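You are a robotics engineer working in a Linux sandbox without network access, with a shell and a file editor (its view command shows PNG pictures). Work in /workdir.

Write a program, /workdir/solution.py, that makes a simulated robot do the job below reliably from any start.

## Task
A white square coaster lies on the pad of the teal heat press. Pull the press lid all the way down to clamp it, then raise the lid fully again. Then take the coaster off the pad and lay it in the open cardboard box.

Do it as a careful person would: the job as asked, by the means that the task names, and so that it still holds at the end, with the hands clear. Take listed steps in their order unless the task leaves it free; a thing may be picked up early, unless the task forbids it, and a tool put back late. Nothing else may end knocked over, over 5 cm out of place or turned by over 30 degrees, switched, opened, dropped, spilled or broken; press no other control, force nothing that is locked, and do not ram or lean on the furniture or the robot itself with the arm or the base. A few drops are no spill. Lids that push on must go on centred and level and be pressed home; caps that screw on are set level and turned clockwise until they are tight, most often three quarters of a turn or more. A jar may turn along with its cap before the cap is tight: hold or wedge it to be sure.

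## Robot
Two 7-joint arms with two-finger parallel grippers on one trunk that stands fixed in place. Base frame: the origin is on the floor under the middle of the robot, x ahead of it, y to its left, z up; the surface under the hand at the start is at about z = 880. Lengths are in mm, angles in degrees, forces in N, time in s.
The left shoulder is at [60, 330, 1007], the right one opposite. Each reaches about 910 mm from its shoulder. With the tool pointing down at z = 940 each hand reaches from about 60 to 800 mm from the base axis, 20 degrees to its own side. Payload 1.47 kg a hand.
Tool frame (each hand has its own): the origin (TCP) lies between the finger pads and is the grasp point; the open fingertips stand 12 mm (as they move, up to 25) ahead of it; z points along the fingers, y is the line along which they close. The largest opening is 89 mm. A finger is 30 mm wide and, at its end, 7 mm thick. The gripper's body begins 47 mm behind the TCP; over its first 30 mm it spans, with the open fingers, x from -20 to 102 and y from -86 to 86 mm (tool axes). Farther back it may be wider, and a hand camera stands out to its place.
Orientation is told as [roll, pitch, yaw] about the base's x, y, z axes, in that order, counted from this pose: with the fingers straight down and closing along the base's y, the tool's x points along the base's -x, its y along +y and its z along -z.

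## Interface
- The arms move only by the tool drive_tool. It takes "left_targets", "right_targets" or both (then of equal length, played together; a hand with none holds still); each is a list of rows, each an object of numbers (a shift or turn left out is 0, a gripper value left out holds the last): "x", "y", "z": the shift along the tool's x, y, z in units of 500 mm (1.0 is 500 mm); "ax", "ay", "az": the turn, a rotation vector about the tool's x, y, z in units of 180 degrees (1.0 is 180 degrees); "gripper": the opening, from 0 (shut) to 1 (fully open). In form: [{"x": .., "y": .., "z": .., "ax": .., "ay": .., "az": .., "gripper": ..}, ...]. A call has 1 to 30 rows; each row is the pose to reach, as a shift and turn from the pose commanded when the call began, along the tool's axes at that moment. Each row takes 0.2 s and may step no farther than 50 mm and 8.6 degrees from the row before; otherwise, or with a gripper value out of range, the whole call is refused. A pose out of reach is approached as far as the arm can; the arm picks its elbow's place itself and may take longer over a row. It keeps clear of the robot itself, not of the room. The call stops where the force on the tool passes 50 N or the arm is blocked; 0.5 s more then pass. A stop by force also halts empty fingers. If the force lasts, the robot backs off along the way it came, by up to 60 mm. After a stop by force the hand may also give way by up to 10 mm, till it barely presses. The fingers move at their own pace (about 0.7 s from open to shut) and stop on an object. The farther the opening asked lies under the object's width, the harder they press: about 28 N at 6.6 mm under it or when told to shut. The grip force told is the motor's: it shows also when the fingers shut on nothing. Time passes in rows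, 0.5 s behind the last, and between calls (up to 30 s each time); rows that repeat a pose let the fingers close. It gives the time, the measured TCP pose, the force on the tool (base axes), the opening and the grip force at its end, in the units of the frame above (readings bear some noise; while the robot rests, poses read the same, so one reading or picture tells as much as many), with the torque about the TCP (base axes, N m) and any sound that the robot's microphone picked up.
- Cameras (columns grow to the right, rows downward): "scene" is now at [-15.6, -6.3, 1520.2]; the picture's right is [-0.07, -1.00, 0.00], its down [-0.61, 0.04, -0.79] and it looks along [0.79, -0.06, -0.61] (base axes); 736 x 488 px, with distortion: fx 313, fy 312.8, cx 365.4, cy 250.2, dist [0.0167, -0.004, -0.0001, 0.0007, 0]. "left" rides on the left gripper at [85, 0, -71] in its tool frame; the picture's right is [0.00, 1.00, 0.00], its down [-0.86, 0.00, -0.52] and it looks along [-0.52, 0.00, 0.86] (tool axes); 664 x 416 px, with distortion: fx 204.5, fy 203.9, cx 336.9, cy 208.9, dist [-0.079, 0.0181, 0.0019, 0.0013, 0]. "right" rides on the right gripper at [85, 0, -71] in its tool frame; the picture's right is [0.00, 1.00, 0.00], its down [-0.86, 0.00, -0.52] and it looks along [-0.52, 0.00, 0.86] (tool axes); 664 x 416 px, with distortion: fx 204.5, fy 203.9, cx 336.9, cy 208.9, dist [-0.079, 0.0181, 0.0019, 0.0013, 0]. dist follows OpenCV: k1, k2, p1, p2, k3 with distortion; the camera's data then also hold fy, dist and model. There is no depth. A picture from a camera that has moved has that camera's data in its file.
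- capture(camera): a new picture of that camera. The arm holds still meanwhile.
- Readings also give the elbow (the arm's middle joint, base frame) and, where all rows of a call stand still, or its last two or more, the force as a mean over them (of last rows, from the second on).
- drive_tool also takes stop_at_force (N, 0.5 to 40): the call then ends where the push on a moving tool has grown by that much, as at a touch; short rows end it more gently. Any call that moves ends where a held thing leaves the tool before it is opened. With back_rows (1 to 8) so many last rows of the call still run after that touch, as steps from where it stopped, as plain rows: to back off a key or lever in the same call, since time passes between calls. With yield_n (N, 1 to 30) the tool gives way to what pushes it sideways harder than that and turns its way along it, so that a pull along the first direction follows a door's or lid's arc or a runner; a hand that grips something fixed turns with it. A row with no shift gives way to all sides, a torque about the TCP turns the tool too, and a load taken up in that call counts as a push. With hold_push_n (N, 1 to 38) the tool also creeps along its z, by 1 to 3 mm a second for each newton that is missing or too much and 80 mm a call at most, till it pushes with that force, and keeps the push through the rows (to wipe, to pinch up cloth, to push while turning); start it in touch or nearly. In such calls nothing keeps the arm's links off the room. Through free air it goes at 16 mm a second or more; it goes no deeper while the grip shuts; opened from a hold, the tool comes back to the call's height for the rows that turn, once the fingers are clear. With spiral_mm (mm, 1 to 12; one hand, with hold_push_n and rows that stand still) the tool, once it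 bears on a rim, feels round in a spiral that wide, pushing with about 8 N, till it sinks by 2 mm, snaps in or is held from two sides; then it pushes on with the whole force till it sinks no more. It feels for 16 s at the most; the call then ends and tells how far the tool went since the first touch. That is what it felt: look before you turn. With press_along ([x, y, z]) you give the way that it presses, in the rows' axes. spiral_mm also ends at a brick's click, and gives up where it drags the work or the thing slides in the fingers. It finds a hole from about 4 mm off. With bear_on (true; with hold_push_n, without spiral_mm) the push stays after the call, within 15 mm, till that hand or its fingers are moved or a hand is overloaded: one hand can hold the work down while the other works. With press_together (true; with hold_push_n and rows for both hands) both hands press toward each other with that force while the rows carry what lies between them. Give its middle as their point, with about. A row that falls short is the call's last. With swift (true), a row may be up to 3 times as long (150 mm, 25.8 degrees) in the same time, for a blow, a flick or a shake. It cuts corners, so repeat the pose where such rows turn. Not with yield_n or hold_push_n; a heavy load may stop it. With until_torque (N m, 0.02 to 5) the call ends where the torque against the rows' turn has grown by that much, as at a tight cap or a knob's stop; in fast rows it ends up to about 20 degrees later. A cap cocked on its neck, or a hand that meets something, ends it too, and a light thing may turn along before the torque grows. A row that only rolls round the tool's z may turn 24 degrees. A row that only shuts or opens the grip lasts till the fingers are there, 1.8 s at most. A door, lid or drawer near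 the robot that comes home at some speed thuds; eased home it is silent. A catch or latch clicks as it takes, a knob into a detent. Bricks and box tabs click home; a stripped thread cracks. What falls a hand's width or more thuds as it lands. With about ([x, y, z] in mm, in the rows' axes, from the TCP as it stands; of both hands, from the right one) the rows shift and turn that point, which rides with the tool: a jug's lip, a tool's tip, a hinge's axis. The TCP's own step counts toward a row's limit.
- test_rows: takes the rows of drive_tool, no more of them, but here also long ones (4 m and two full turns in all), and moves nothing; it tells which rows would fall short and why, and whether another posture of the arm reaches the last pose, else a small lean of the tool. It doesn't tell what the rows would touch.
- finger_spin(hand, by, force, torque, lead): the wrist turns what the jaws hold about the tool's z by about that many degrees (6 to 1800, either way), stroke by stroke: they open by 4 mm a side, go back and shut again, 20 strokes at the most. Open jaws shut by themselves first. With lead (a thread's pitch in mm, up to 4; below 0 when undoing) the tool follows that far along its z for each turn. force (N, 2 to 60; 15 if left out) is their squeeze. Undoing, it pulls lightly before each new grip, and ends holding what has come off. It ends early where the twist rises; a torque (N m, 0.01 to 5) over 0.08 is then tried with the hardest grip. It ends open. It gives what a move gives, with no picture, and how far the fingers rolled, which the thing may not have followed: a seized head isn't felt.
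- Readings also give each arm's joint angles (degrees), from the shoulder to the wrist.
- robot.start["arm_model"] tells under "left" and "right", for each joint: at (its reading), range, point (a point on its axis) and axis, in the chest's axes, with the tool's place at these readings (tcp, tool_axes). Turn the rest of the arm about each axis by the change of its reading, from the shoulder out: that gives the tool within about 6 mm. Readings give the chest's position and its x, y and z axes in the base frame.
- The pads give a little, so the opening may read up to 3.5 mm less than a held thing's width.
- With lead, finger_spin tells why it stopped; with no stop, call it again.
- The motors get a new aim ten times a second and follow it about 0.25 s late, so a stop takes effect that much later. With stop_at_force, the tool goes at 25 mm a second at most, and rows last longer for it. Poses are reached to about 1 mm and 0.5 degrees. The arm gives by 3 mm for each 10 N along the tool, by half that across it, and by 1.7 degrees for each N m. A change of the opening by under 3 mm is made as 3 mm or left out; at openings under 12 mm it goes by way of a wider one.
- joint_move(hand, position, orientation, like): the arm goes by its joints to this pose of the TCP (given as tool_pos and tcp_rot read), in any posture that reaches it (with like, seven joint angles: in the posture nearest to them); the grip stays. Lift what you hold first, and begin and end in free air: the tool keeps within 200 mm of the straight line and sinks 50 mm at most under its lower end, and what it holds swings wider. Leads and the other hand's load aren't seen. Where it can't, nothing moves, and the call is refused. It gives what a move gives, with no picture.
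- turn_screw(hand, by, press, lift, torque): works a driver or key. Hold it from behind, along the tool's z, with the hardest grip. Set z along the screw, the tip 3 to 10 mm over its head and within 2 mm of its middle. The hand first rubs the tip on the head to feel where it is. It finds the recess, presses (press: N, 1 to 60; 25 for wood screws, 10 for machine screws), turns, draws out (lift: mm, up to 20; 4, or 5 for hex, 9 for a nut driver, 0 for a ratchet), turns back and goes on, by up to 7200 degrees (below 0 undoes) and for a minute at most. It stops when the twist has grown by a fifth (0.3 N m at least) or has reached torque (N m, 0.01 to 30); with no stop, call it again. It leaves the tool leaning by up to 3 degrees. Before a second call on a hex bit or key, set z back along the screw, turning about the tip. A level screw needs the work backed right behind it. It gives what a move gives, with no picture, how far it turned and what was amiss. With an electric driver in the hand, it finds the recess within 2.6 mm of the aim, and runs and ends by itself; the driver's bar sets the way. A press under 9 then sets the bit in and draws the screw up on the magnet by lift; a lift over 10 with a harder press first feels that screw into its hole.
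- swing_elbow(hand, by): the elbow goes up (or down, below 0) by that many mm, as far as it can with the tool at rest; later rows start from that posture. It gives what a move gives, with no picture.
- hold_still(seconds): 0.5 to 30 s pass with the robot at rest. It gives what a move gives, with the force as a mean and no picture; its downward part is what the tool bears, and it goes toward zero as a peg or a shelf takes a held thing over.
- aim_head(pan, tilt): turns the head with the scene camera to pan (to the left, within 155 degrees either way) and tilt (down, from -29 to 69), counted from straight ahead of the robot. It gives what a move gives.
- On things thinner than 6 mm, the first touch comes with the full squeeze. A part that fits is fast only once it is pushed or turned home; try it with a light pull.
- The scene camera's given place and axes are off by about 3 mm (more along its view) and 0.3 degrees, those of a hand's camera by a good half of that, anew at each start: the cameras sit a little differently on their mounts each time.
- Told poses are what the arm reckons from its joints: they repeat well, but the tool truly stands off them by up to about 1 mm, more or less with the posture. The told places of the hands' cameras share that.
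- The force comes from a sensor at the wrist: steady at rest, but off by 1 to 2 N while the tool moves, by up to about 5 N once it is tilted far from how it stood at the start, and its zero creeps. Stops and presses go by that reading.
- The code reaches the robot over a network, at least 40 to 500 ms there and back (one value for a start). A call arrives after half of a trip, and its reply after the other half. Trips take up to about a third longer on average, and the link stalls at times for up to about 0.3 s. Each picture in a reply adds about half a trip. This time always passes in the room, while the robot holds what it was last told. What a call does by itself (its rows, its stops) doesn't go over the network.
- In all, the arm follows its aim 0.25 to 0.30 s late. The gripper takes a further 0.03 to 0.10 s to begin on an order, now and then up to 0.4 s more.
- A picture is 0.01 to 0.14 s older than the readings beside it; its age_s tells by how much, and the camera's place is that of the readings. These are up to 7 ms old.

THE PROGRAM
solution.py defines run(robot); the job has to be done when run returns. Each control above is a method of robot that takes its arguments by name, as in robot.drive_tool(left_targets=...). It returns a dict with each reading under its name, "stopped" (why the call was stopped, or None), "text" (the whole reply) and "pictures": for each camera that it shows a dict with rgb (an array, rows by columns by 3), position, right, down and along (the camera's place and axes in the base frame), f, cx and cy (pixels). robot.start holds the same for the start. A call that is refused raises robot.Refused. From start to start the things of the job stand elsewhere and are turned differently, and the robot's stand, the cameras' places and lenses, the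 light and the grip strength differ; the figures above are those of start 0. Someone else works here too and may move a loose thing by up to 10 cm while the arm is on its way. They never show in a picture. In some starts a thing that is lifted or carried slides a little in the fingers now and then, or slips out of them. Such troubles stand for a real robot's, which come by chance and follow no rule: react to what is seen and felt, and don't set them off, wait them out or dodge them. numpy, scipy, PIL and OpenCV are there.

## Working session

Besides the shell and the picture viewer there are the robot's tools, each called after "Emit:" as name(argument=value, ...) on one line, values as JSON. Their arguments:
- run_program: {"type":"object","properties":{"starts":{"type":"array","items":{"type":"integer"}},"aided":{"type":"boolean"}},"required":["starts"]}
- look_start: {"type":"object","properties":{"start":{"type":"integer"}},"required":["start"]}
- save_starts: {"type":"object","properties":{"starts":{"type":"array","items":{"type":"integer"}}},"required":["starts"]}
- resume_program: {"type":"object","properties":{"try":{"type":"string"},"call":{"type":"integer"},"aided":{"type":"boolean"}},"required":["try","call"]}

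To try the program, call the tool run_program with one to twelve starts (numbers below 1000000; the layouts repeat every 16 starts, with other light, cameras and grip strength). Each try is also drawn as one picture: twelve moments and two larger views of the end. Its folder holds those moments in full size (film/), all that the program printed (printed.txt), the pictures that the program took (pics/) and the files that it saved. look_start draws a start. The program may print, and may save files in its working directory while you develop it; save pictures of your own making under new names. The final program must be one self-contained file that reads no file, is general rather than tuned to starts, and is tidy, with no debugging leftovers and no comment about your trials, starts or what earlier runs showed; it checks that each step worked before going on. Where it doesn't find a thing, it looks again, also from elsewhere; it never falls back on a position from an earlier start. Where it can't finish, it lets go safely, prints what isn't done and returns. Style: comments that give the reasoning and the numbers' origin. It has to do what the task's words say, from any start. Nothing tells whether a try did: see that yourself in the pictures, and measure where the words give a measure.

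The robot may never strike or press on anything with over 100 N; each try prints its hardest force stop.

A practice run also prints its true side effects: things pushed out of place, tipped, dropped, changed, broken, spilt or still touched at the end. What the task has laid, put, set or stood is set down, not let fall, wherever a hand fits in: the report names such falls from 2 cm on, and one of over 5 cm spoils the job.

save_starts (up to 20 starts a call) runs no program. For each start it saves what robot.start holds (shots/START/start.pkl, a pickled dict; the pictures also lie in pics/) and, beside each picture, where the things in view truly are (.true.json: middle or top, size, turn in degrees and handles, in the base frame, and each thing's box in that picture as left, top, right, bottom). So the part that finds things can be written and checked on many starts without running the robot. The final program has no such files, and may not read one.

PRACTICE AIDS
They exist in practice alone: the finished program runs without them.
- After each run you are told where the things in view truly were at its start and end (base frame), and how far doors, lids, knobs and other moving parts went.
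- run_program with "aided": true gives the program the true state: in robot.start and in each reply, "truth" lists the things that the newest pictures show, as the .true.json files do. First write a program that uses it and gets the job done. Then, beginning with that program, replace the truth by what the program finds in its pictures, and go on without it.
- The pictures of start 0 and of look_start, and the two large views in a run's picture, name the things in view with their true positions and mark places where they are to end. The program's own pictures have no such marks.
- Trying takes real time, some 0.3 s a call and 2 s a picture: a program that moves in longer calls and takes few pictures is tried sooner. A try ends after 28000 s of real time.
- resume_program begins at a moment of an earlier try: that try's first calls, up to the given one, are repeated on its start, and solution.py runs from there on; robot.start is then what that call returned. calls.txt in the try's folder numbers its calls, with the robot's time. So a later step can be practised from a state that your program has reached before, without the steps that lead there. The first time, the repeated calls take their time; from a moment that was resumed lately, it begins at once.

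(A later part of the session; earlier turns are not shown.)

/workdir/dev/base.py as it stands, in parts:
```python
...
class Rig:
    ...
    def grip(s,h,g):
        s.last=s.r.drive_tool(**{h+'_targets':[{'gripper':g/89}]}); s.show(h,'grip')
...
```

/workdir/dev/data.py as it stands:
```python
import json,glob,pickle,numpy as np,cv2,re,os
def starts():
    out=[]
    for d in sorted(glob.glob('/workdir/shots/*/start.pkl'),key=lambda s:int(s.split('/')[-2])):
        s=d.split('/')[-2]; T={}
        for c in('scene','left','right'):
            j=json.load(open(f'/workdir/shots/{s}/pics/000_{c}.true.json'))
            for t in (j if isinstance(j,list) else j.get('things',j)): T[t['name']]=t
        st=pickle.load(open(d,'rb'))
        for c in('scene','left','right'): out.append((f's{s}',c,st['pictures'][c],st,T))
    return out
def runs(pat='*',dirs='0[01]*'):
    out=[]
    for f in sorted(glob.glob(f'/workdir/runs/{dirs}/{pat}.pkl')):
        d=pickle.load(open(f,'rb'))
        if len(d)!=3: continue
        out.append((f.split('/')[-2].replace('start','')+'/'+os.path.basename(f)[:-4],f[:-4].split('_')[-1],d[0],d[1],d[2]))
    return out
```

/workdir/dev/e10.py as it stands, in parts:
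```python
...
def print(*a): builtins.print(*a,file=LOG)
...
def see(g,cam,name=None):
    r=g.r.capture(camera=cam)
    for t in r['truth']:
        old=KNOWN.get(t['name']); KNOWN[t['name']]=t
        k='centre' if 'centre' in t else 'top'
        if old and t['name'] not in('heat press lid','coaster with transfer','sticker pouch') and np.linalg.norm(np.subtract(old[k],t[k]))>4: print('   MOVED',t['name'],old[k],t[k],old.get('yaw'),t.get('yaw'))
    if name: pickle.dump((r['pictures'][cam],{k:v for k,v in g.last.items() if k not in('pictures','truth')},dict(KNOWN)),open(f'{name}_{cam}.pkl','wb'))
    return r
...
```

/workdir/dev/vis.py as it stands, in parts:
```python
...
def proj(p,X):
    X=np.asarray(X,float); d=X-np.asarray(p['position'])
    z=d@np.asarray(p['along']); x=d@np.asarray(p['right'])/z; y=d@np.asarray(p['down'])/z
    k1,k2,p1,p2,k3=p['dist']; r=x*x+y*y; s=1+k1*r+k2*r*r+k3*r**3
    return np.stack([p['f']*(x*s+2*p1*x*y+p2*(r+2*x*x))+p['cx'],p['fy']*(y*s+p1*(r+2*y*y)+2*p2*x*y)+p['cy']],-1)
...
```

```bash
cd /workdir; for f in runs/011_start*/log.txt runs/010_start{18,19,22,24,26,29}/log.txt; do echo -n "$(echo $f | cut -d/ -f2): "; grep -E "^(down|clamp|raise|stop|ease) .* l p=" $f | sed -E "s/ t=.* p=\[([0-9.]+), [0-9.]+, ([0-9.]+)\].*F=(\[[^]]*\]).*el=\[[^]]*\]/ \2 \3/" | tr '\n' ' '; echo; done | sed "s/\['heard: //g; s/'\]//g; s/, /,/g; s/  */ /g"; python3 - <<'E'
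import sys; sys.path.insert(0,'dev')
from vis import *; from data import *
rows=[]
for pat in ['pre_left','shut_right']:
    D=runs(pat)
    rows.append(np.hstack([cv2.resize(D[k][2]['rgb'][...,::-1],(580,364)) for k in [0,2,7]]))
cv2.imwrite('view/a.png',np.vstack(rows))
E
```

```text
011_start21: down 1047.2 [-3.5,-1.1,-5.7] clamp 1039.7 [-1.7,1.4,8.2] click raise 1296.1 [-9.4,1.0,-3.8] stop 1298.0 [-27.9,4.8,-8.1] ease 1297.9 [-10.9,0.6,-3.0] 
011_start32: down 1046.4 [-2.1,-3.0,0.0] clamp 1040.6 [-1.2,4.1,16.1] click raise 1291.9 [-9.1,0.8,-2.1] stop 1296.0 [-12.7,1.3,-2.5] ease 1296.0 [4.0,-3.1,0.7] 
011_start33: down 1045.8 [1.7,-2.8,-0.4] clamp 1039.9 [0.7,2.4,13.6] click raise 1292.5 [-9.8,3.1,-1.9] stop 1296.5 [-15.2,3.5,-4.2] ease 1296.5 [1.4,-0.8,-2.2] 
011_start35: down 1045.4 [0.2,-3.2,-1.1] clamp 1039.4 [-1.1,4.8,15.8] click raise 1291.8 [-11.4,3.5,-3.6] stop 1295.8 [-12.5,3.4,-4.1] ease 1295.8 [4.3,-1.6,-2.3] 
011_start36: down 1046.7 [-1.3,-3.0,-0.2] clamp 1040.1 [-2.0,5.9,15.5] click raise 1291.6 [-10.3,2.4,-2.8] stop 1295.5 [-13.2,2.2,-4.0] ease 1295.5 [3.0,-1.9,-0.4] 
011_start39: down 1046.8 [-1.9,-0.8,0.7] clamp 1038.8 [-1.6,4.2,14.6] click raise 1293.1 [-9.7,1.2,-1.5] stop 1296.9 [-16.7,2.6,-4.2] ease 1296.9 [0.7,-2.0,-1.7] 
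011_start41: down 1047.4 [-0.9,1.5,-0.6] clamp 1038.7 [-3.0,5.3,12.7] click raise 1294.7 [-9.4,1.7,-3.3] stop 1297.7 [-25.6,4.6,-8.7] ease 1297.7 [-7.0,0.9,-3.9] 
011_start43: down 1045.9 [0.8,-4.0,-0.1] clamp 1039.1 [-1.2,2.9,15.1] click raise 1292.1 [-10.2,2.4,-1.8] stop 1296.3 [-14.5,3.0,-3.6] ease 1296.3 [3.4,-1.5,0.0] 
011_start44: down 1047.4 [-1.7,0.1,-0.2] clamp 1039.8 [-2.1,7.5,11.7] click raise 1294.4 [-9.6,2.6,-4.2] stop 1297.6 [-23.9,6.3,-7.9] ease 1297.6 [-4.4,0.2,-3.7] 
011_start46: down 1047.6 [-0.8,-5.7,-0.3] clamp 1039.8 [2.3,5.6,18.6] click raise 1290.5 [-11.5,2.6,-1.9] stop 1294.8 [-11.6,2.9,-1.5] ease 1294.6 [4.3,0.6,-0.6] 
010_start18: down 1046.8 [-0.5,-2.1,0.4] clamp 1039.3 [-1.0,-0.8,13.4] click raise 1292.2 [-10.0,1.7,-1.3] stop 1296.1 [-14.8,2.9,-3.4] ease 1296.0 [4.4,-1.7,0.6] 
010_start19: down 1046.6 [2.7,-4.7,-1.3] clamp 1040.4 [3.6,2.4,17.4] click raise 1290.8 [-8.4,5.9,-2.5] stop 1295.2 [-7.9,6.0,-2.7] ease 1295.2 [8.2,0.8,-2.6] 
010_start22: down 1045.3 [0.0,-0.4,-2.8] clamp 1041.1 [-4.4,3.8,11.4] click raise 1294.5 [-8.3,0.5,-4.6] stop 1297.5 [-21.0,2.2,-7.6] ease 1297.5 [-1.7,-0.7,-3.5] 
010_start24: down 1046.0 [-1.8,1.6,0.7] clamp 1039.3 [-1.8,8.2,14.3] click raise 1294.7 [-9.9,2.1,-2.0] stop 1297.8 [-22.2,4.9,-5.7] ease 1297.8 [-1.7,-1.3,-0.8] 
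010_start26: down 1045.1 [0.5,-3.7,-0.1] clamp 1038.5 [0.9,-1.6,16.5] click raise 1289.0 [-9.4,1.1,-2.8] stop 1293.7 [-9.3,1.3,-2.5] ease 1293.4 [6.5,-1.8,-0.5] 
010_start29: down 1045.4 [0.5,-1.3,-1.1] clamp 1040.4 [-3.7,7.3,11.8] click raise 1295.3 [-9.2,1.6,-3.8] stop 1298.3 [-23.5,6.3,-8.0] ease 1298.2 [-5.1,0.6,-2.7] 
```

View /workdir/view/a.png

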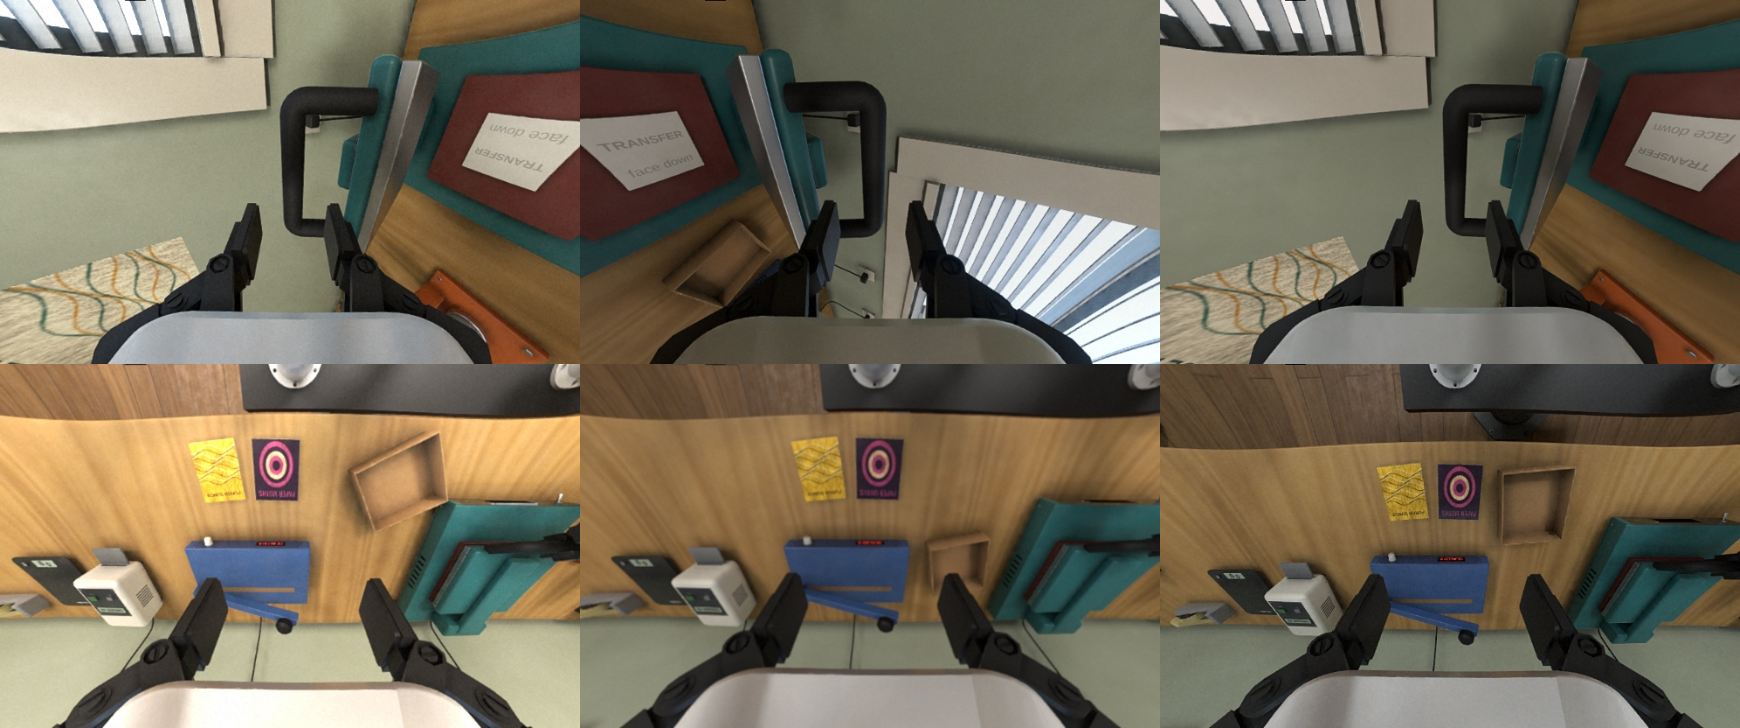

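```bash
mkdir -p /workdir/src; cd /workdir; cat > src/a_head.py <<'E'
"""Clamp a coaster in the heat press, raise the lid, and lay the coaster in the box.

The left hand works the lid. The right hand moves the coaster. That is 95 mm
square, wider than the jaws open, so it has to be taken by its faces: a fingertip
slides it over the pad's edge, the jaws pinch the overhang, stand the coaster on
its far edge and take a deep grip. In the box it is stood on its edge again and
lowered flat on one finger.

Lengths are in mm, angles in degrees, forces in N, all in the base frame.
"""
from collections import namedtuple
from itertools import product

import cv2
import numpy as np
from scipy.optimize import least_squares, minimize
from scipy.spatial.transform import Rotation

# Sizes of the things, as measured on them. Where they stand is found in pictures.
TABLE = 880.0                        # the surface under the hands, from the task
BASE_TOP = TABLE + 63                # the teal base of the press
PAD_TOP = TABLE + 75                 # the red pad on it
PAD_SIZE = (200.0, 200.0, 12.0)
BASE_SIZE = (400.0, 300.0)
BASE_FROM_PAD = 10.0                 # the base's middle lies that far behind the pad's
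HINGE_FROM_PAD = (165.0, 50.0)       # behind and above the middle of the pad's top
BAR_RADIUS = 310.0                   # from the hinge to the handle's bar
BAR_LEAD = 6.0                       # the bar stands that much above the lid's angle
BAR_THICKNESS = 22.0
LID_OPEN = 65.0
SIDE, THICKNESS = 95.0, 4.0          # the coaster
COASTER_SIZE = (SIDE, SIDE, THICKNESS)
BOX_INSIDE = (162.0, 142.0)
BOX_WALL = 4.0
BOX_FLOOR = TABLE + 4
BOX_RIM = TABLE + 50

X, Y, Z = np.eye(3)
Pose = namedtuple("Pose", "at axes")  # a point, and a 3 x 3 matrix with axes as columns


class Trouble(Exception):
    """A step did not come out as planned."""


def cos(degrees):
    return np.cos(np.radians(degrees))


def sin(degrees):
    return np.sin(np.radians(degrees))


def unit(vector):
    return vector / np.linalg.norm(vector, axis=-1, keepdims=True)


def level(yaw):
    """Axes of a thing that lies flat, turned by yaw."""
    return Rotation.from_euler("z", yaw, degrees=True).as_matrix()


def heading(vector):
    return np.degrees(np.arctan2(vector[1], vector[0]))


def nearest_side(yaw, to=0.0):
    """Of the four headings of a rectangle's sides, the one nearest to `to`."""
    return to + (yaw - to + 45) % 90 - 45


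E
cat > src/b_see.py <<'E'
# ---------------------------------------------------------------- seeing

class View:
    """A picture with its camera model and its colour measures.

    Colours are judged by the logarithms of channel ratios, which shade and
    exposure leave alone. Measured as (red/green, green/blue): the pad has
    (0.55..0.8, 0..0.3), the teal (below -0.4, about 0), the coaster
    (-0.05..0.13, 0..0.15), wood and cardboard (0.15..0.37, 0.35..0.6).
    """

    def __init__(self, picture):
        self.origin = np.asarray(picture["position"], float)
        self.axes = np.array([picture[k] for k in ("right", "down", "along")], float)
        self.focal = np.array([picture["f"], picture.get("fy", picture["f"])], float)
        self.middle = np.array([picture["cx"], picture["cy"]], float)
        self.lens = np.asarray(picture.get("dist", np.zeros(5)), float)
        # A slight blur and a small offset keep grain out of the ratios of dark pixels.
        rgb = cv2.GaussianBlur(picture["rgb"].astype(np.float32), (0, 0), 0.8) + 2
        red, green, blue = cv2.split(rgb)
        self.redness = np.log(red / green)
        self.yellowness = np.log(green / blue)
        self.light = np.log(rgb.mean(axis=2))
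        # Only white is strong in its weakest channel.
        self.paleness = rgb.min(axis=2) / np.median(rgb.max(axis=2))
        self.red = (self.redness > 0.35) & (self.redness - self.yellowness > 0.2)
        self.teal = (self.redness < -0.3) & (np.abs(self.yellowness) < 0.25)
        self.white = ((np.abs(self.redness - 0.04) < 0.16)
                      & (np.abs(self.yellowness - 0.08) < 0.17) & (self.paleness > 0.6))
        self.brown = ((np.abs(self.redness - 0.3) < 0.2)
                      & (np.abs(self.yellowness - 0.45) < 0.22))

    def project(self, points):
        """Pixels of points; far off the picture for what the camera can't see."""
        local = (points - self.origin) @ self.axes.T
        depth = np.maximum(local[..., 2], 1e-3)
        x, y = local[..., 0] / depth, local[..., 1] / depth
        # The lens polynomial holds to the picture's corners, r^2 of about 4.
        seen = x * x + y * y < 4.5
        x, y = np.where(seen, x, 0), np.where(seen, y, 0)
        r2 = x * x + y * y
        k1, k2, p1, p2, k3 = self.lens
        radial = 1 + r2 * (k1 + r2 * (k2 + r2 * k3))
        bent = np.stack([x * radial + 2 * p1 * x * y + p2 * (r2 + 2 * x * x),
                         y * radial + 2 * p2 * x * y + p1 * (r2 + 2 * y * y)], axis=-1)
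        return np.where(seen[..., None], bent * self.focal + self.middle, -1000.0)

    def straighten(self, pixels):
        """Pixels as slopes (right, down) of their rays, free of distortion."""
        scaled = (np.asarray(pixels, float) - self.middle) / self.focal
        return cv2.undistortPoints(scaled.reshape(-1, 1, 2), np.eye(3), self.lens)[:, 0]

    def on_level(self, pixels, height):
        """Where the pixels' rays meet a level plane, as (x, y)."""
        slopes = self.straighten(pixels)
        rays = np.column_stack([slopes, np.ones(len(slopes))]) @ self.axes
        reach = (height - self.origin[2]) / np.minimum(rays[:, 2], -0.02)
        return self.origin[:2] + rays[:, :2] * reach[:, None]

    def read(self, image, points):
        return sample(image, self.project(points))


def sample(image, pixels):
    """The image's values at these pixels; NaN outside it."""
    grid = np.asarray(pixels, np.float32)
    flat = grid.reshape(len(grid), -1, 2)
    values = cv2.remap(image.astype(np.float32, copy=False), flat, None, cv2.INTER_LINEAR)
    inside = ((flat >= 0) & (flat <= np.array(image.shape[::-1]) - 1)).all(axis=-1)
    return np.where(inside, values, np.nan).reshape(grid.shape[:-1])


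def patches(mask, least=80):
    """Outlines of the mask's patches of at least that many pixels, largest first."""
    clean = cv2.morphologyEx(mask.astype(np.uint8), cv2.MORPH_OPEN, np.ones((3, 3)))
    found = cv2.findContours(clean, cv2.RETR_EXTERNAL, cv2.CHAIN_APPROX_NONE)[0]
    found = sorted(found, key=cv2.contourArea, reverse=True)
    return [outline[:, 0] for outline in found if cv2.contourArea(outline) >= least]


def surround(mask, outline):
    """The share of a band 3 to 6 pixels outside the outline that lies in the mask."""
    filled = cv2.fillPoly(np.zeros(mask.shape, np.uint8), [outline], 1)
    band = cv2.dilate(filled, np.ones((13, 13))) > cv2.dilate(filled, np.ones((7, 7)))
    return mask[band].mean() if band.any() else 0.0


def flat_rectangle(view, outline, height):
    """Pose and side lengths of the level rectangle that the outline would be."""
    (x, y), sides, yaw = cv2.minAreaRect(view.on_level(outline, height).astype(np.float32))
    return Pose(np.array([x, y, height]), level(nearest_side(yaw))), np.array(sides)


def slab_outline(view, pose, size):
    """Points, in a slab's own frame, along the edges that bound it in this view.

    These are the edges with one face turned to the camera and one turned away.
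    Each point comes with a second, 1 mm farther along its edge.
    """
    half = np.array(size) / 2
    camera = (view.origin - pose.at) @ pose.axes
    points, onward = [], []
    for along, sign_a, sign_b in product((0, 1), (-1, 1), (-1, 1)):
        across = 1 - along
        if (sign_a * camera[across] > half[across]) == (sign_b * camera[2] > half[2]):
            continue
        edge = np.zeros((24, 3))
        edge[:, along] = np.linspace(-0.88, 0.88, 24) * half[along]
        edge[:, across], edge[:, 2] = sign_a * half[across], sign_b * half[2]
        points.append(edge)
        onward.append(edge + np.eye(3)[along])
    return np.reshape(points, (-1, 3)), np.reshape(onward, (-1, 3))


def edge_marks(view, image, drop, pose, size, reach):
    """Where the image falls most steeply, within `reach` pixels of a slab's outline.

    Gives the outline's points at which it falls by more than `drop`, the pixels
    of the falls, the outward directions there, and how many points were tried.
    """
    points, onward = slab_outline(view, pose, size)
    if not len(points):
        return points, np.zeros((0, 2)), np.zeros((0, 2)), 0
    pixels = view.project(pose.at + points @ pose.axes.T)
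    tangent = view.project(pose.at + onward @ pose.axes.T) - pixels
    outward = unit(tangent[:, ::-1] * [1, -1] + 1e-9)
    outward *= np.where((outward * (pixels - view.project(pose.at))).sum(1) < 0, -1, 1)[:, None]
    steps = np.arange(-reach - 1.5, reach + 1.51, 0.25)
    profile = sample(image, pixels[:, None] + steps[:, None] * outward[:, None])
    fall = np.nan_to_num(profile[:, :-12] - profile[:, 12:])      # over 3 pixels
    best = fall.argmax(axis=1)
    good = (fall.max(axis=1) > drop) & (best > 0) & (best < fall.shape[1] - 1)
    marks = pixels + steps[best + 6, None] * outward
    return points[good], marks[good], outward[good], len(points)


def fit_slab(views, feature, drop, pose, size, free=(0, 1, 5)):
    """Move a slab till its outline lies on the edges of a feature in the views.

    `free` picks from shifts along the slab's own x, y, z and turns about them;
    by default it stays in its plane. Gives the pose and the share of the outline
    that is borne out to a pixel, in the view that shows it best.
    """
    def moved(change):
        twist = np.zeros(6)
        twist[list(free)] = change
        turn = Rotation.from_rotvec(twist[3:], degrees=True).as_matrix()
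        return Pose(pose.at + pose.axes @ twist[:3], pose.axes @ turn)

    def misses(trial):
        return [((view.project(trial.at + points @ trial.axes.T) - marks) * outward).sum(1)
                for view, (points, marks, outward, _) in zip(views, found)]

    for reach in (7, 4, 2.5):
        found = [edge_marks(v, getattr(v, feature), drop, pose, size, reach) for v in views]
        if sum(len(marks[0]) for marks in found) < 20:
            return pose, 0.0
        # The small second term holds still what the visible edges leave open.
        fit = least_squares(lambda c: np.concatenate(misses(moved(c)) + [0.02 * c]),
                            np.zeros(len(free)), loss="soft_l1", f_scale=0.5)
        pose = moved(fit.x)
    return pose, max((np.abs(miss) < 1).sum() / max(marks[3], 1)
                     for miss, marks in zip(misses(pose), found))


def fit_pad(views, pad):
    """Refine the pose of the pad's top, with x pointing to the hinge; None if it isn't there."""
    sink = Z * PAD_SIZE[2] / 2
    # From red to teal the redness falls by 1.2; half of that marks the edge.
    slab, borne = fit_slab(views, "redness", 0.6, Pose(pad.at - sink, pad.axes), PAD_SIZE)
    return Pose(slab.at + sink, slab.axes) if borne > 0.5 else None


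def find_pad(views):
    """The pad is the red square of the right size that has teal around it."""
    for view in views:
        for outline in patches(view.red, 300):
            guess, sides = flat_rectangle(view, outline, PAD_TOP)
            if np.abs(sides - PAD_SIZE[0]).max() < 35 and surround(view.teal, outline) > 0.5:
                pad = fit_pad(views, guess)
                if pad:
                    return pad
    return None


def bar_point(pad, lid):
    """The middle of the handle's bar when the lid stands at that angle."""
    hinge = np.array([HINGE_FROM_PAD[0], 0, HINGE_FROM_PAD[1]])
    spoke = BAR_RADIUS * np.array([-cos(lid + BAR_LEAD), 0, sin(lid + BAR_LEAD)])
    return pad.at + pad.axes @ (hinge + spoke)


def find_lid(view, pad):
    """The lid's angle: where the handle's black bar shows between lighter sides."""
    angles = np.arange(20, LID_OPEN + 6, 0.2)
    across = pad.axes[:, 1]
    middles = np.array([bar_point(pad, angle) for angle in angles])
    aside = unit(np.cross(middles - view.origin, across))[:, None]
    bars = middles[:, None] + np.linspace(-45, 45, 19)[:, None] * across
    contrasts = []
    for side, (inner, outer) in product((-1, 1), ((0.2, 0.6), (0.4, 0.8))):
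        dark, bright = (view.read(view.light, bars + side * share * BAR_THICKNESS * aside)
                        for share in (inner, outer))
        contrasts.append(np.nan_to_num(bright - dark).mean(axis=1))
    score = np.minimum(contrasts[0] + contrasts[1], contrasts[2] + contrasts[3]) / 2
    # The bar is over twice as dark as the wall, a step of 0.7; ask for half of that.
    return angles[score.argmax()] if score.max() > 0.35 else None


def rim_contrast(view, xs, ys, yaws):
    """How well the view bears out the box's rim at each of these places, 0 to 1.

    Box and table are much the same brown, but the rim's top catches the light,
    so it is brighter than whatever shows just inside it, and than the outer
    face of each wall that is turned to the camera.
    """
    along = np.linspace(-0.9, 0.9, 15)
    scores = []
    for turn in (0, 90, 180, 270):
        depth, width = BOX_INSIDE if turn % 180 == 0 else BOX_INSIDE[::-1]
        out = np.stack([cos(yaws + turn), sin(yaws + turn), 0 * yaws], axis=-1)[:, None]
        middle = np.stack([xs, ys, 0 * xs + BOX_RIM], axis=-1)[:, None]
        rim = (middle + out * (depth + BOX_WALL) / 2
               + np.cross(Z, out) * along[:, None] * width / 2)
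        # Compare with points a wall's thickness or, from afar, two pixels away.
        distance = np.linalg.norm(rim - view.origin, axis=-1, keepdims=True)
        step = out * np.maximum(BOX_WALL, 2 * distance / view.focal[0])
        top = view.read(view.light, rim)
        inner = np.tanh((top - view.read(view.light, rim - step)) / 0.25)
        outer = np.tanh((top - view.read(view.light, rim + step)) / 0.25)
        brown = view.read(view.brown, rim)
        scores.append(np.nan_to_num(brown * (0.65 * inner + 0.35 * outer)).mean(axis=1))
    return np.mean(scores, axis=0)


def rim_candidates(view):
    """Likely places (x, y, yaw) of the box anywhere on the table within reach."""
    cell = 3.0
    xs, ys = np.arange(100, 900, cell), np.arange(-750, 750, cell)
    plane = np.stack(np.broadcast_arrays(xs[None], ys[:, None], BOX_RIM), axis=-1)
    light = view.read(view.light, plane)
    brown = np.nan_to_num(view.read(view.brown, plane))
    light = np.nan_to_num(light, nan=np.nanmean(view.light)).astype(np.float32)
    # Thin bright lines on brown, seen from above at the rim's height.
    ridges = np.tanh((light - cv2.GaussianBlur(light, (0, 0), 2.0)) / 0.08) * brown
    found = []
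    for yaw in np.arange(0, 180, 3.0):
        half = 42
        corners = cv2.boxPoints(((half, half), (np.add(BOX_INSIDE, BOX_WALL) / cell).tolist(), yaw))
        frame = cv2.polylines(np.zeros((2 * half + 1,) * 2, np.uint8),
                              [np.round(corners * 16).astype(np.int32)], True, 255, 1, cv2.LINE_AA, 4)
        score = cv2.filter2D(ridges.astype(np.float32), -1, frame / frame.sum(),
                             borderType=cv2.BORDER_CONSTANT)
        row, column = np.unravel_index(score.argmax(), score.shape)
        found.append((score[row, column], xs[column], ys[row], yaw))
    return [place[1:] for place in sorted(found, reverse=True)[:5]]


def find_box(view):
    """Pose of the middle of the box's floor, with x along its longer side, or None."""
    def misfit(place):
        return -rim_contrast(view, *np.reshape(place, (3, 1)))[0]

    fits = [minimize(misfit, place, method="Nelder-Mead",
                     options=dict(initial_simplex=place + np.vstack([np.zeros(3), 2 * np.eye(3)]),
                                  xatol=0.1, fatol=1e-3))
            for place in np.array(rim_candidates(view))]
    best = min(fits, key=lambda fit: fit.fun)
    x, y, yaw = best.x
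    return Pose(np.array([x, y, BOX_FLOOR]), level(yaw)), -best.fun


E
cat > dev/t1.py <<'E'
import sys,time; sys.path.insert(0,'/workdir/dev')
from data import *
exec(open('/workdir/src/a_head.py').read()+open('/workdir/src/b_see.py').read())
def tpad(T): return np.array(T['heat press lid']['pivot'])-[165,0,50]
def stat(name,e,n):
    e=np.array(e); print(name,f'{len(e)}/{n}','mean',e.mean(0).round(1),'sd',e.std(0).round(1),'max',np.abs(e).max(0).round(1)) if len(e) else print(name,'none of',n)
if __name__=='__main__':
    S=starts()
    for name,D in [('scene',[d for d in S if d[1]=='scene']),('left0',[d for d in S if d[1]=='left']),('right0',[d for d in S if d[1]=='right']),('look',runs('look_right')),('slid',runs('slid_right')),('pre_left',runs('pre_left'))]:
        e=[];l=[]
        for n,c,p,r,T in D:
            v=View(p); pad=find_pad([v]) if name not in('pre_left',) else fit_pad([v],Pose(tpad(T)+[3,-3,0],level(1)))
            if pad: 
                e.append([*(pad.at-tpad(T))[:2],heading(pad.axes[:,0])])
                if name in('scene','pre_left'):
                    a=find_lid(v,pad)
                    if a: l.append([a-65])
        stat(name,e,len(D))
        if l: stat('  lid',l,len(D))
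    e=[]
    for i in range(0,len(S),3):
        pad=find_pad([View(d[2]) for d in S[i:i+3]]); e.append([*(pad.at-tpad(S[i][4]))[:2],heading(pad.axes[:,0])])
    stat('all3',e,16)
E
time python3 dev/t1.py
```

```text
scene 16/16 mean [0.5 2.  0.1] sd [3.1 4.1 0.2] max [5.4 8.9 0.6]
  lid 16/16 mean [-0.5] sd [0.5] max [1.6]
left0 16/16 mean [-2.4  0.1 -0. ] sd [1.5 1.6 0.2] max [4.5 3.4 0.4]
right0 16/16 mean [-2.8 -4.9  0.2] sd [2.3 3.3 0.3] max [ 7.  10.1  0.8]
look 10/22 mean [-0.9  0.6 -0.1] sd [0.9 0.9 0.1] max [2.6 1.8 0.3]
slid 7/22 mean [-1.1  0.1  0. ] sd [1.  1.  0.1] max [3.3 1.6 0.2]
pre_left 22/22 mean [ 1.3  0.2 -0.2] sd [1.9 1.7 0.2] max [4.6 5.3 0.5]
  lid 22/22 mean [-0.5] sd [0.3] max [1.2]
all3 16/16 mean [-2.  -0.1  0.1] sd [1.5 2.1 0.2] max [4.6 4.4 0.5]
real	0m14.397s
user	0m10.221s
sys	0m0.359s
```

```bash
cd /workdir; cat > dev/t2.py <<'E'
from t1 import *
from multiprocessing import Pool
S=starts()
sets=[('scene',[d for d in S if d[1]=='scene']),('right0',[d for d in S if d[1]=='right']),('left0',[d for d in S if d[1]=='left'])]+[(k,runs(k)) for k in('parked_scene','lifted_scene','lifted_right','half_right','over_scene','over_right','down_right','end_right','end_scene')]
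def one(d):
    n,c,p,r,T=d; t=time.time(); b,s=find_box(View(p)); tb=T.get('mailer')
    if tb is None: return n,s,np.array([999,999,0]),0
    return n,s,np.array([*(b.at-tb['top'])[:2],(heading(b.axes[:,0])-tb['yaw']+90)%180-90]),time.time()-t
if __name__=='__main__':
  cv2.setNumThreads(1)
  with Pool(4) as P:
    for name,D in sets:
        R=P.map(one,D); ok=[r for r in R if np.abs(r[2]).max()<15]; bad=[r for r in R if np.abs(r[2]).max()>=15]
        stat(name,[r[2] for r in ok],len(D)); print('    score ok',np.round(sorted(r[1] for r in ok)[:4],2),'bad',[(r[0].split('/')[0],round(r[1],2),r[2].round().tolist()) for r in sorted(bad,key=lambda r:-r[1])[:3]],'t',round(R[0][3],1))
E
nproc; cd dev; time python3 t2.py; python3 - <<'E'
from t1 import *
for k in('look_right','above_right','slid_right','front_right'):
    D=runs(k); e=[]
    for n,c,p,r,T in D:
        pad=fit_pad([View(p)],Pose(tpad(T)+[4,-3,0],level(0.5)))
        if pad: e.append([*(pad.at-tpad(T))[:2],heading(pad.axes[:,0])])
    stat(k,e,len(D))
E
```

```text
2
scene 16/16 mean [-0.6  2.7 -0. ] sd [3.2 3.7 0.4] max [6.4 8.8 0.8]
    score ok [0.36 0.42 0.43 0.44] bad [] t 3.3
right0 16/16 mean [-3.4 -3.1  0. ] sd [2.3 2.  0.4] max [7.1 6.6 0.7]
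    score ok [0.29 0.33 0.33 0.34] bad [] t 2.6
left0 16/16 mean [-3.7  0.4  0. ] sd [2.3 4.1 0.5] max [8.  7.8 0.8]
    score ok [0.31 0.33 0.36 0.38] bad [] t 3.8
parked_scene 22/22 mean [-1.6  1.4  0. ] sd [3.4 3.2 0.5] max [7.7 7.9 0.9]
    score ok [0.34 0.36 0.4  0.4 ] bad [] t 3.3
lifted_scene 21/22 mean [-2.  1. -0.] sd [3.3 3.2 0.4] max [7.6 8.2 0.8]
    score ok [0.28 0.32 0.4  0.41] bad [('008_2', np.float64(0.19), [-142.0, 397.0, 77.0])] t 3.5
lifted_right 5/22 mean [-0.4  4.7 -0.4] sd [2.6 3.  0.3] max [3.9 9.9 0.8]
    score ok [0.24 0.26 0.28 0.31] bad [('008_5', np.float64(0.28), [317.0, -170.0, 11.0]), ('010_31', np.float64(0.19), [-12.0, -10.0, 90.0]), ('008_1', np.float64(0.18), [43.0, -43.0, 47.0])] t 3.1
half_right 9/10 mean [-0.3  2.1 -0.1] sd [2.2 1.9 0.3] max [4.5 5.4 0.7]
    score ok [0.28 0.36 0.38 0.4 ] bad [('011_36', np.float64(0.26), [-267.0, -180.0, -9.0])] t 2.8
over_scene 21/22 mean [-1.9  1.3  0. ] sd [3.5 3.2 0.4] max [7.8 7.8 0.8]
    score ok [0.36 0.38 0.39 0.42] bad [('011_35', np.float64(0.31), [-42.0, -161.0, -44.0])] t 3.6
over_right 21/22 mean [-1.5  0.9  0.1] sd [2.1 1.4 0.4] max [6.  3.4 0.8]
    score ok [0.36 0.36 0.4  0.41] bad [('011_21', np.float64(0.5), [17.0, 12.0, 90.0])] t 3.0
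down_right 15/22 mean [-0.8  0.7  0.4] sd [1.7 1.2 0.6] max [3.4 2.8 1.6]
    score ok [0.36 0.38 0.4  0.48] bad [('008_5', np.float64(0.45), [11.0, 9.0, -90.0]), ('011_39', np.float64(0.39), [6.0, 12.0, -89.0]), ('008_12', np.float64(0.38), [4.0, 13.0, -89.0])] t 2.7
end_right 20/22 mean [-2.4  0.7 -0. ] sd [1.9 1.1 0.4] max [6.9 3.6 1. ]
    score ok [0.33 0.34 0.4  0.42] bad [('010_26', np.float64(0.37), [5.0, 14.0, -90.0]), ('010_21', np.float64(0.18), [53.0, -163.0, 89.0])] t 2.5
end_scene 21/22 mean [-2.3  1.2 -0. ] sd [3.5 3.2 0.4] max [7.2 7.5 0.7]
    score ok [0.21 0.32 0.34 0.36] bad [('010_21', np.float64(0.28), [-12.0, 155.0, -89.0])] t 2.7
look_right 8/22 mean [-0.8  0.5 -0.1] sd [0.7 0.8 0.1] max [2.2 1.8 0.3]
above_right none of 22
slid_right 8/22 mean [-1.2  0.   0. ] sd [1.  0.9 0.1] max [3.3 1.6 0.3]
front_right 7/22 mean [-3.2 -1.8  0. ] sd [1.7 1.2 0.2] max [5.4 3.5 0.4]
real	2m57.762s
user	4m27.873s
sys	0m4.946s
```

```bash
cd /workdir/dev; cat > ov.py <<'E'
from t1 import *
def overlay(p,v,pose,size,feature,drop,s=2,reach=4):
    im=cv2.resize(p['rgb'][...,::-1],None,fx=s,fy=s,interpolation=cv2.INTER_CUBIC)
    pts,_=slab_outline(v,pose,size)
    for u in v.project(pose.at+pts@pose.axes.T): cv2.circle(im,tuple(np.round(((u+.5)*s-.5)).astype(int).tolist()),1,(0,255,255),-1)
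    for u in edge_marks(v,getattr(v,feature),drop,pose,size,reach)[1]: cv2.circle(im,tuple(np.round(((u+.5)*s-.5)).astype(int).tolist()),1,(255,0,0),-1)
    return im
def tco(T): 
    t=T['coaster with transfer']; return Pose(np.array(t['centre']),level(t['yaw']))
E
python3 - <<'E'
from ov import *
D=runs('look_right'); ims=[]
for n,c,p,r,T in D[:2]:
    v=View(p); ims.append(overlay(p,v,Pose(tpad(T)-[0,0,6],level(0)),PAD_SIZE,'redness',.6)[:640,250:1150])
cv2.imwrite('/workdir/view/a.png',np.hstack(ims))
S=starts()
for name,D in [('scene',[d for d in S if d[1]=='scene']+runs('parked_scene')),('left0',[d for d in S if d[1]=='left']),('right0',[d for d in S if d[1]=='right']),('look',runs('look_right')),('pre',runs('pre_left'))]:
  for what in('pad','co'):
    e=[]
    for n,c,p,r,T in D:
        v=View(p); pose,size,f,dr=(Pose(tpad(T)-[0,0,6],level(0)),PAD_SIZE,'redness',.6) if what=='pad' else (tco(T),COASTER_SIZE,'paleness',.3)
        pts,m,o,_=edge_marks(v,getattr(v,f),dr,pose,size,5)
        res=((m-v.project(pose.at+pts@pose.axes.T))*o).sum(1)
        if len(res)>30: e.append(least_squares(lambda c:o@c[:2]+c[2]-res,np.zeros(3),loss='soft_l1',f_scale=.3).x)
    e=np.array(e); print(name,what,len(e),'du dv grow',e.mean(0).round(2),e.std(0).round(2))
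E
```

```text
scene pad 38 du dv grow [-0.61 -0.08  0.18] [1.46 1.05 0.19]
scene co 38 du dv grow [-0.73 -0.48 -0.2 ] [1.45 1.04 0.11]
left0 pad 16 du dv grow [-0.18 -0.91  0.08] [0.65 0.59 0.21]
left0 co 16 du dv grow [-0.59 -0.65 -0.2 ] [0.68 0.61 0.16]
right0 pad 16 du dv grow [-1.3  -1.08 -0.23] [1.09 0.85 0.21]
right0 co 16 du dv grow [-0.68 -0.66 -0.41] [1.03 0.76 0.12]
look pad 22 du dv grow [-1.26 -1.32 -0.48] [1.38 1.5  0.74]
look co 22 du dv grow [-0.68 -1.   -0.61] [1.44 1.49 0.33]
pre pad 22 du dv grow [-0.62 -0.69  0.12] [1.84 1.03 0.56]
pre co 22 du dv grow [-0.64 -0.38 -0.22] [2.28 1.03 0.52]
```

View /workdir/view/a.png

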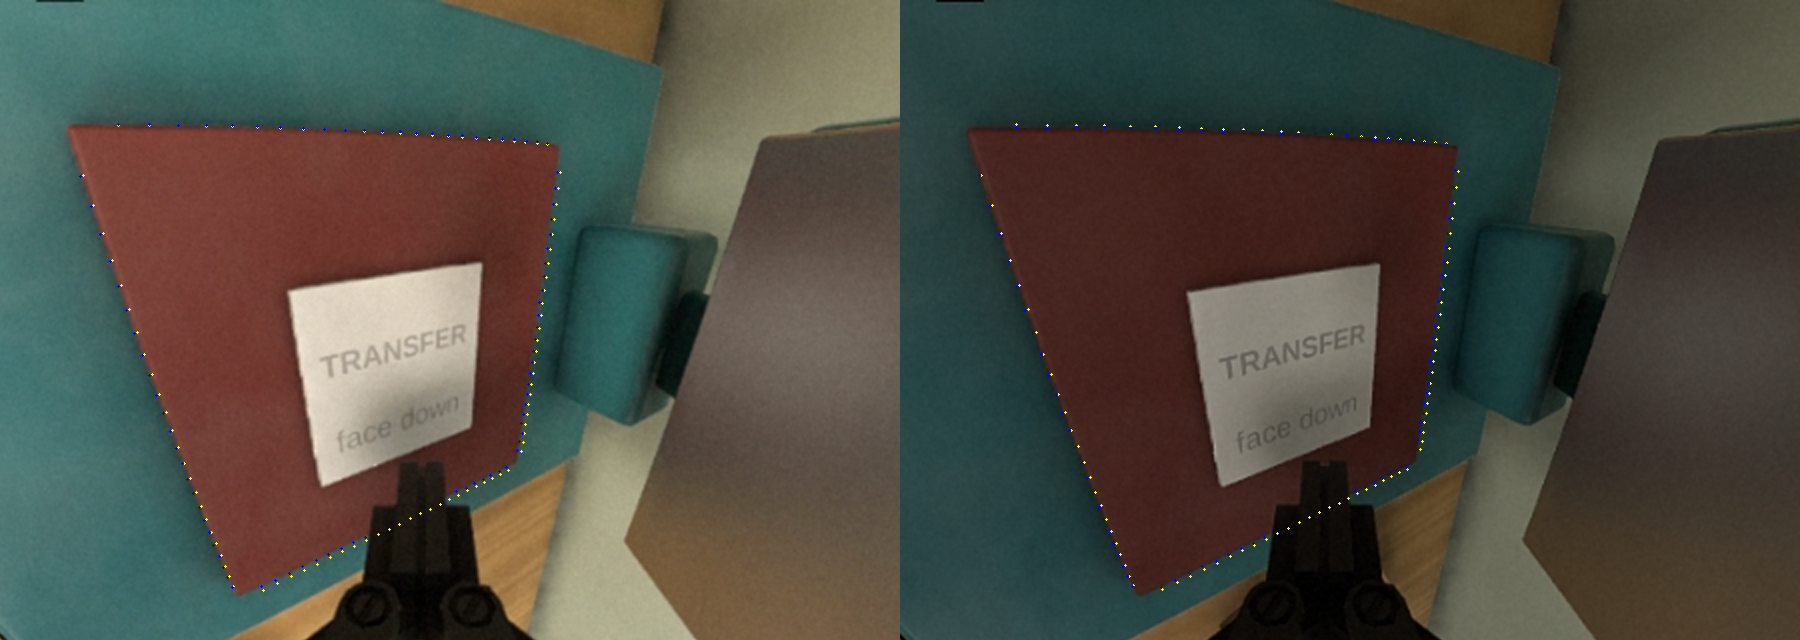

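```bash
cd /workdir; sed -i 's|self.middle = np.array(\[picture\["cx"\], picture\["cy"\]\], float)|# The given centre counts from the corner of the first pixel, arrays from its middle.\n        self.middle = np.array([picture["cx"], picture["cy"]], float) - 0.5|' src/b_see.py; cd dev; python3 - <<'E'
from ov import *
import matplotlib; matplotlib.use('Agg'); import matplotlib.pyplot as plt
fig,ax=plt.subplots(3,4,figsize=(17,10))
off=np.arange(-20,20.1,.5)
for row,k in enumerate(['over_right','parked_right','parked_scene']):
    for n,c,p,r,T in runs(k)[:12]:
        v=View(p); t=T['mailer']; b=np.array(t['top']); b[2]=930
        for turn in (0,90,180,270):
            dep,wid=BOX_INSIDE if turn%180==0 else BOX_INSIDE[::-1]
            o=level(t['yaw']+turn)[:,0]; rim=b+o*(dep/2+2)+np.cross(Z,o)*np.linspace(-.7,.7,30)[:,None]*wid/2
            P=rim[None]+off[:,None,None]*o
            L=np.nanmedian(v.read(v.light,P),1); C=np.nanmedian(v.read(v.yellowness-v.redness,P),1)
            outside=int((v.origin-rim.mean(0))@o>0)
            ax[row,outside].plot(off,L-L[40],lw=.6); ax[row,2+outside].plot(off,C-C[40],lw=.6)
    for j in range(4): ax[row,j].grid(); ax[row,j].set_title(k+[' light, cam inside',' light, cam outside',' colour, in',' colour, out'][j]); ax[row,j].set_ylim((-1,.4) if j<2 else (-.2,.3))
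plt.tight_layout(); plt.savefig('/workdir/view/a.png',dpi=85)
E
```

```text
Traceback (most recent call last):
  File "<stdin>", line 2, in <module>
ModuleNotFoundError: No module named 'matplotlib'
```

View /workdir/view/a.png

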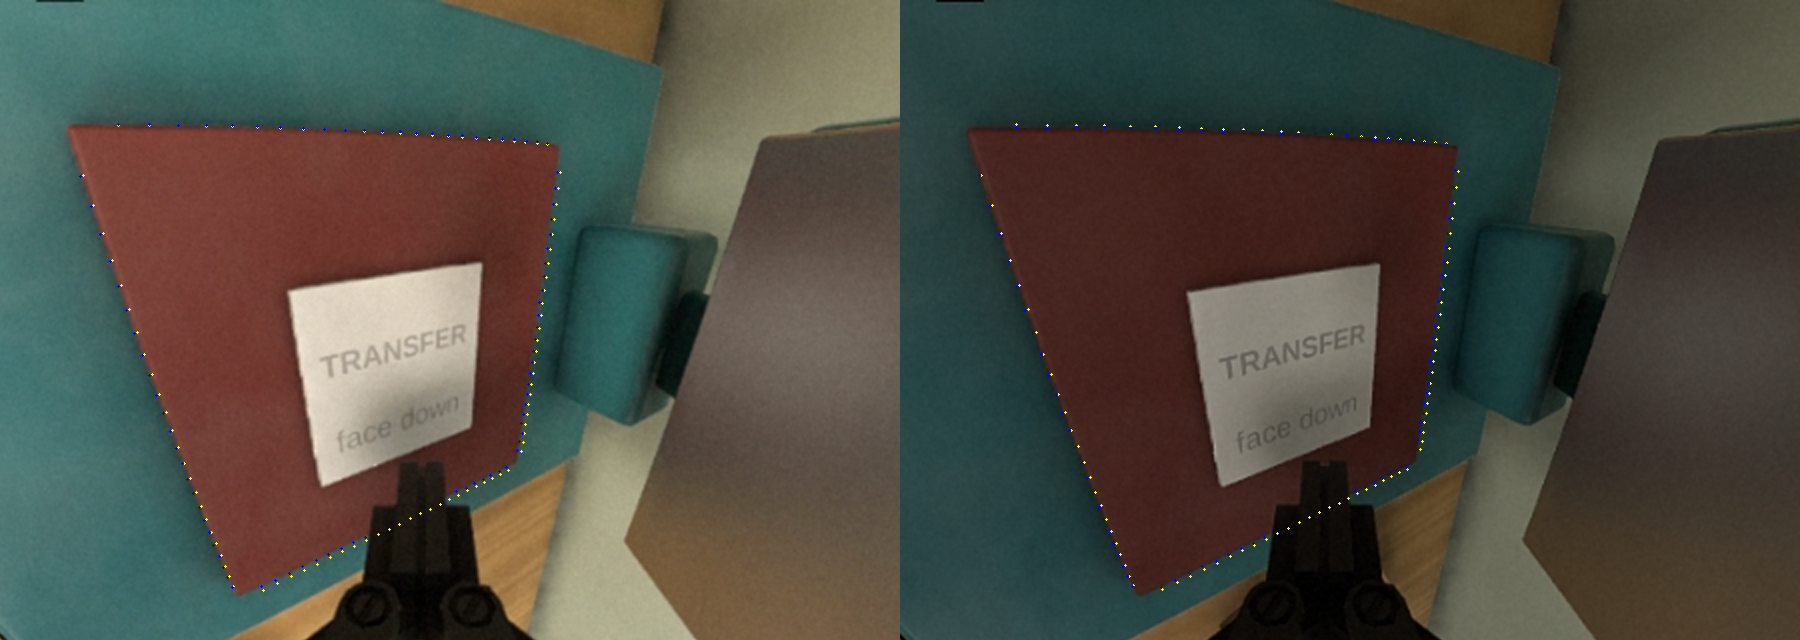

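```bash
cd /workdir/dev; python3 - <<'E'
from ov import *
np.set_printoptions(linewidth=200)
off=np.array([-25,-15,-10,-7,-5,-4,-3,-2,-1,0,1,2,3,4,5,7,10,15,25])
print('off',off)
for row,k in enumerate(['over_right','parked_scene']):
    A={0:[],1:[]}
    for n,c,p,r,T in runs(k):
        v=View(p); t=T['mailer']; b=np.array(t['top']); b[2]=930; yaw=t['yaw']
        f=minimize(lambda q:-rim_contrast(v,*np.reshape(q,(3,1)))[0],[b[0],b[1],yaw],method='Nelder-Mead',options=dict(initial_simplex=np.array([b[0],b[1],yaw])+np.vstack([np.zeros(3),2*np.eye(3)]),xatol=.2,fatol=1e-2))
        b[:2]=f.x[:2]; yaw=f.x[2]
        for turn in (0,90,180,270):
            dep,wid=BOX_INSIDE if turn%180==0 else BOX_INSIDE[::-1]
            o=level(yaw+turn)[:,0]; rim=b+o*(dep/2+2)+np.cross(Z,o)*np.linspace(-.7,.7,30)[:,None]*wid/2
            P=rim[None]+off[:,None,None]*o
            L=np.nanmedian(v.read(v.light,P),1); C=np.nanmedian(v.read(v.yellowness-v.redness,P),1)
            A[int((v.origin-rim.mean(0))@o>0)].append([L-L[9],C-C[9],np.nanmean(v.read(v.brown,P),1)])
    for j in (0,1):
        a=np.array(A[j]); print(k,['cam inside','cam outside'][j],len(a))
        for q in (15,50,85): print('  L',q,(100*np.nanpercentile(a[:,0],q,axis=0)).round().astype(int))
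        print('  C 50',(100*np.nanmedian(a[:,1],0)).round().astype(int)); print('  br15',(100*np.nanpercentile(a[:,2],15,axis=0)).round().astype(int))
E
```

```text
off [-25 -15 -10  -7  -5  -4  -3  -2  -1   0   1   2   3   4   5   7  10  15  25]
over_right cam inside 67
  L 15 [-116  -83  -72  -64  -57  -45  -31  -16   -5    0  -12  -30  -50  -63  -70  -76  -75  -79  -52]
  L 50 [-46 -38 -37 -31 -22 -17  -9  -3  -1   0   0  -1  -1  -2  -2  -1  -1  -4  -4]
  L 85 [-20 -19 -13  -4   3   5   3   3   5   0   2   3   3   4   5   6   8  10  10]
  C 50 [2 2 1 1 1 0 0 0 0 0 1 1 1 1 2 3 3 4 3]
  br15 [ 92 100  91  58  36  25  20  20  20  20  26  34  39  44  49  66  78  71  52]
over_right cam outside 21
  L 15 [-29 -47 -74 -85 -92 -95 -65 -35 -10   0 -13 -27 -40 -53 -52 -42 -37 -29 -25]
  L 50 [-14 -31 -54 -63 -65 -54 -37 -14   1   0  -9 -23 -31 -33 -32 -27 -22 -14  -5]
  L 85 [  1 -16 -24 -30 -33 -31 -20   0   5   0  -6 -19 -26 -27 -24 -22 -17 -10   2]
  C 50 [-1 -1  0  0  0  2  1  0  0  0  1  1  1  1  0  0  1  1  2]
  br15 [100 100 100 100  91  88  97  98 100 100 100 100 100  98  93  89  88  95  94]
parked_scene cam inside 51
  L 15 [-34 -32 -37 -32 -27 -22 -16  -7  -2   0  -4  -9 -15 -20 -23 -25 -21 -19 -14]
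  L 50 [-22 -17 -14 -12  -9  -7  -5  -3   0   0  -1  -4  -6  -9 -10 -14 -14 -11  -7]
  L 85 [-7 -6 -4 -3 -1 -1 -1  1  1  0  0 -1 -1 -2 -3 -5 -3 -1  4]
  C 50 [-2 -1 -1  0  1  0  0  0  0  0  1  2  3  4  5  4  5  5  5]
  br15 [100 100 100 100 100 100 100 100 100 100 100 100 100 100 100 100 100 100 100]
parked_scene cam outside 37
  L 15 [-13 -27 -37 -43 -43 -38 -27 -13  -3   0  -2  -7 -13 -15 -16 -24 -36 -48 -52]
  L 50 [ -8 -19 -28 -31 -28 -22 -13  -7  -2   0  -1  -4  -6  -8  -9 -12 -17 -30 -36]
  L 85 [ -1 -11 -13 -13 -10  -8  -5  -2   0   0   1   0  -2  -2  -4  -5  -7 -12 -20]
  C 50 [0 0 1 2 2 2 1 0 0 0 0 1 1 1 2 2 2 3 7]
  br15 [100 100 100 100 100 100 100 100 100 100 100 100 100 100 100 100 100 100 100]
```

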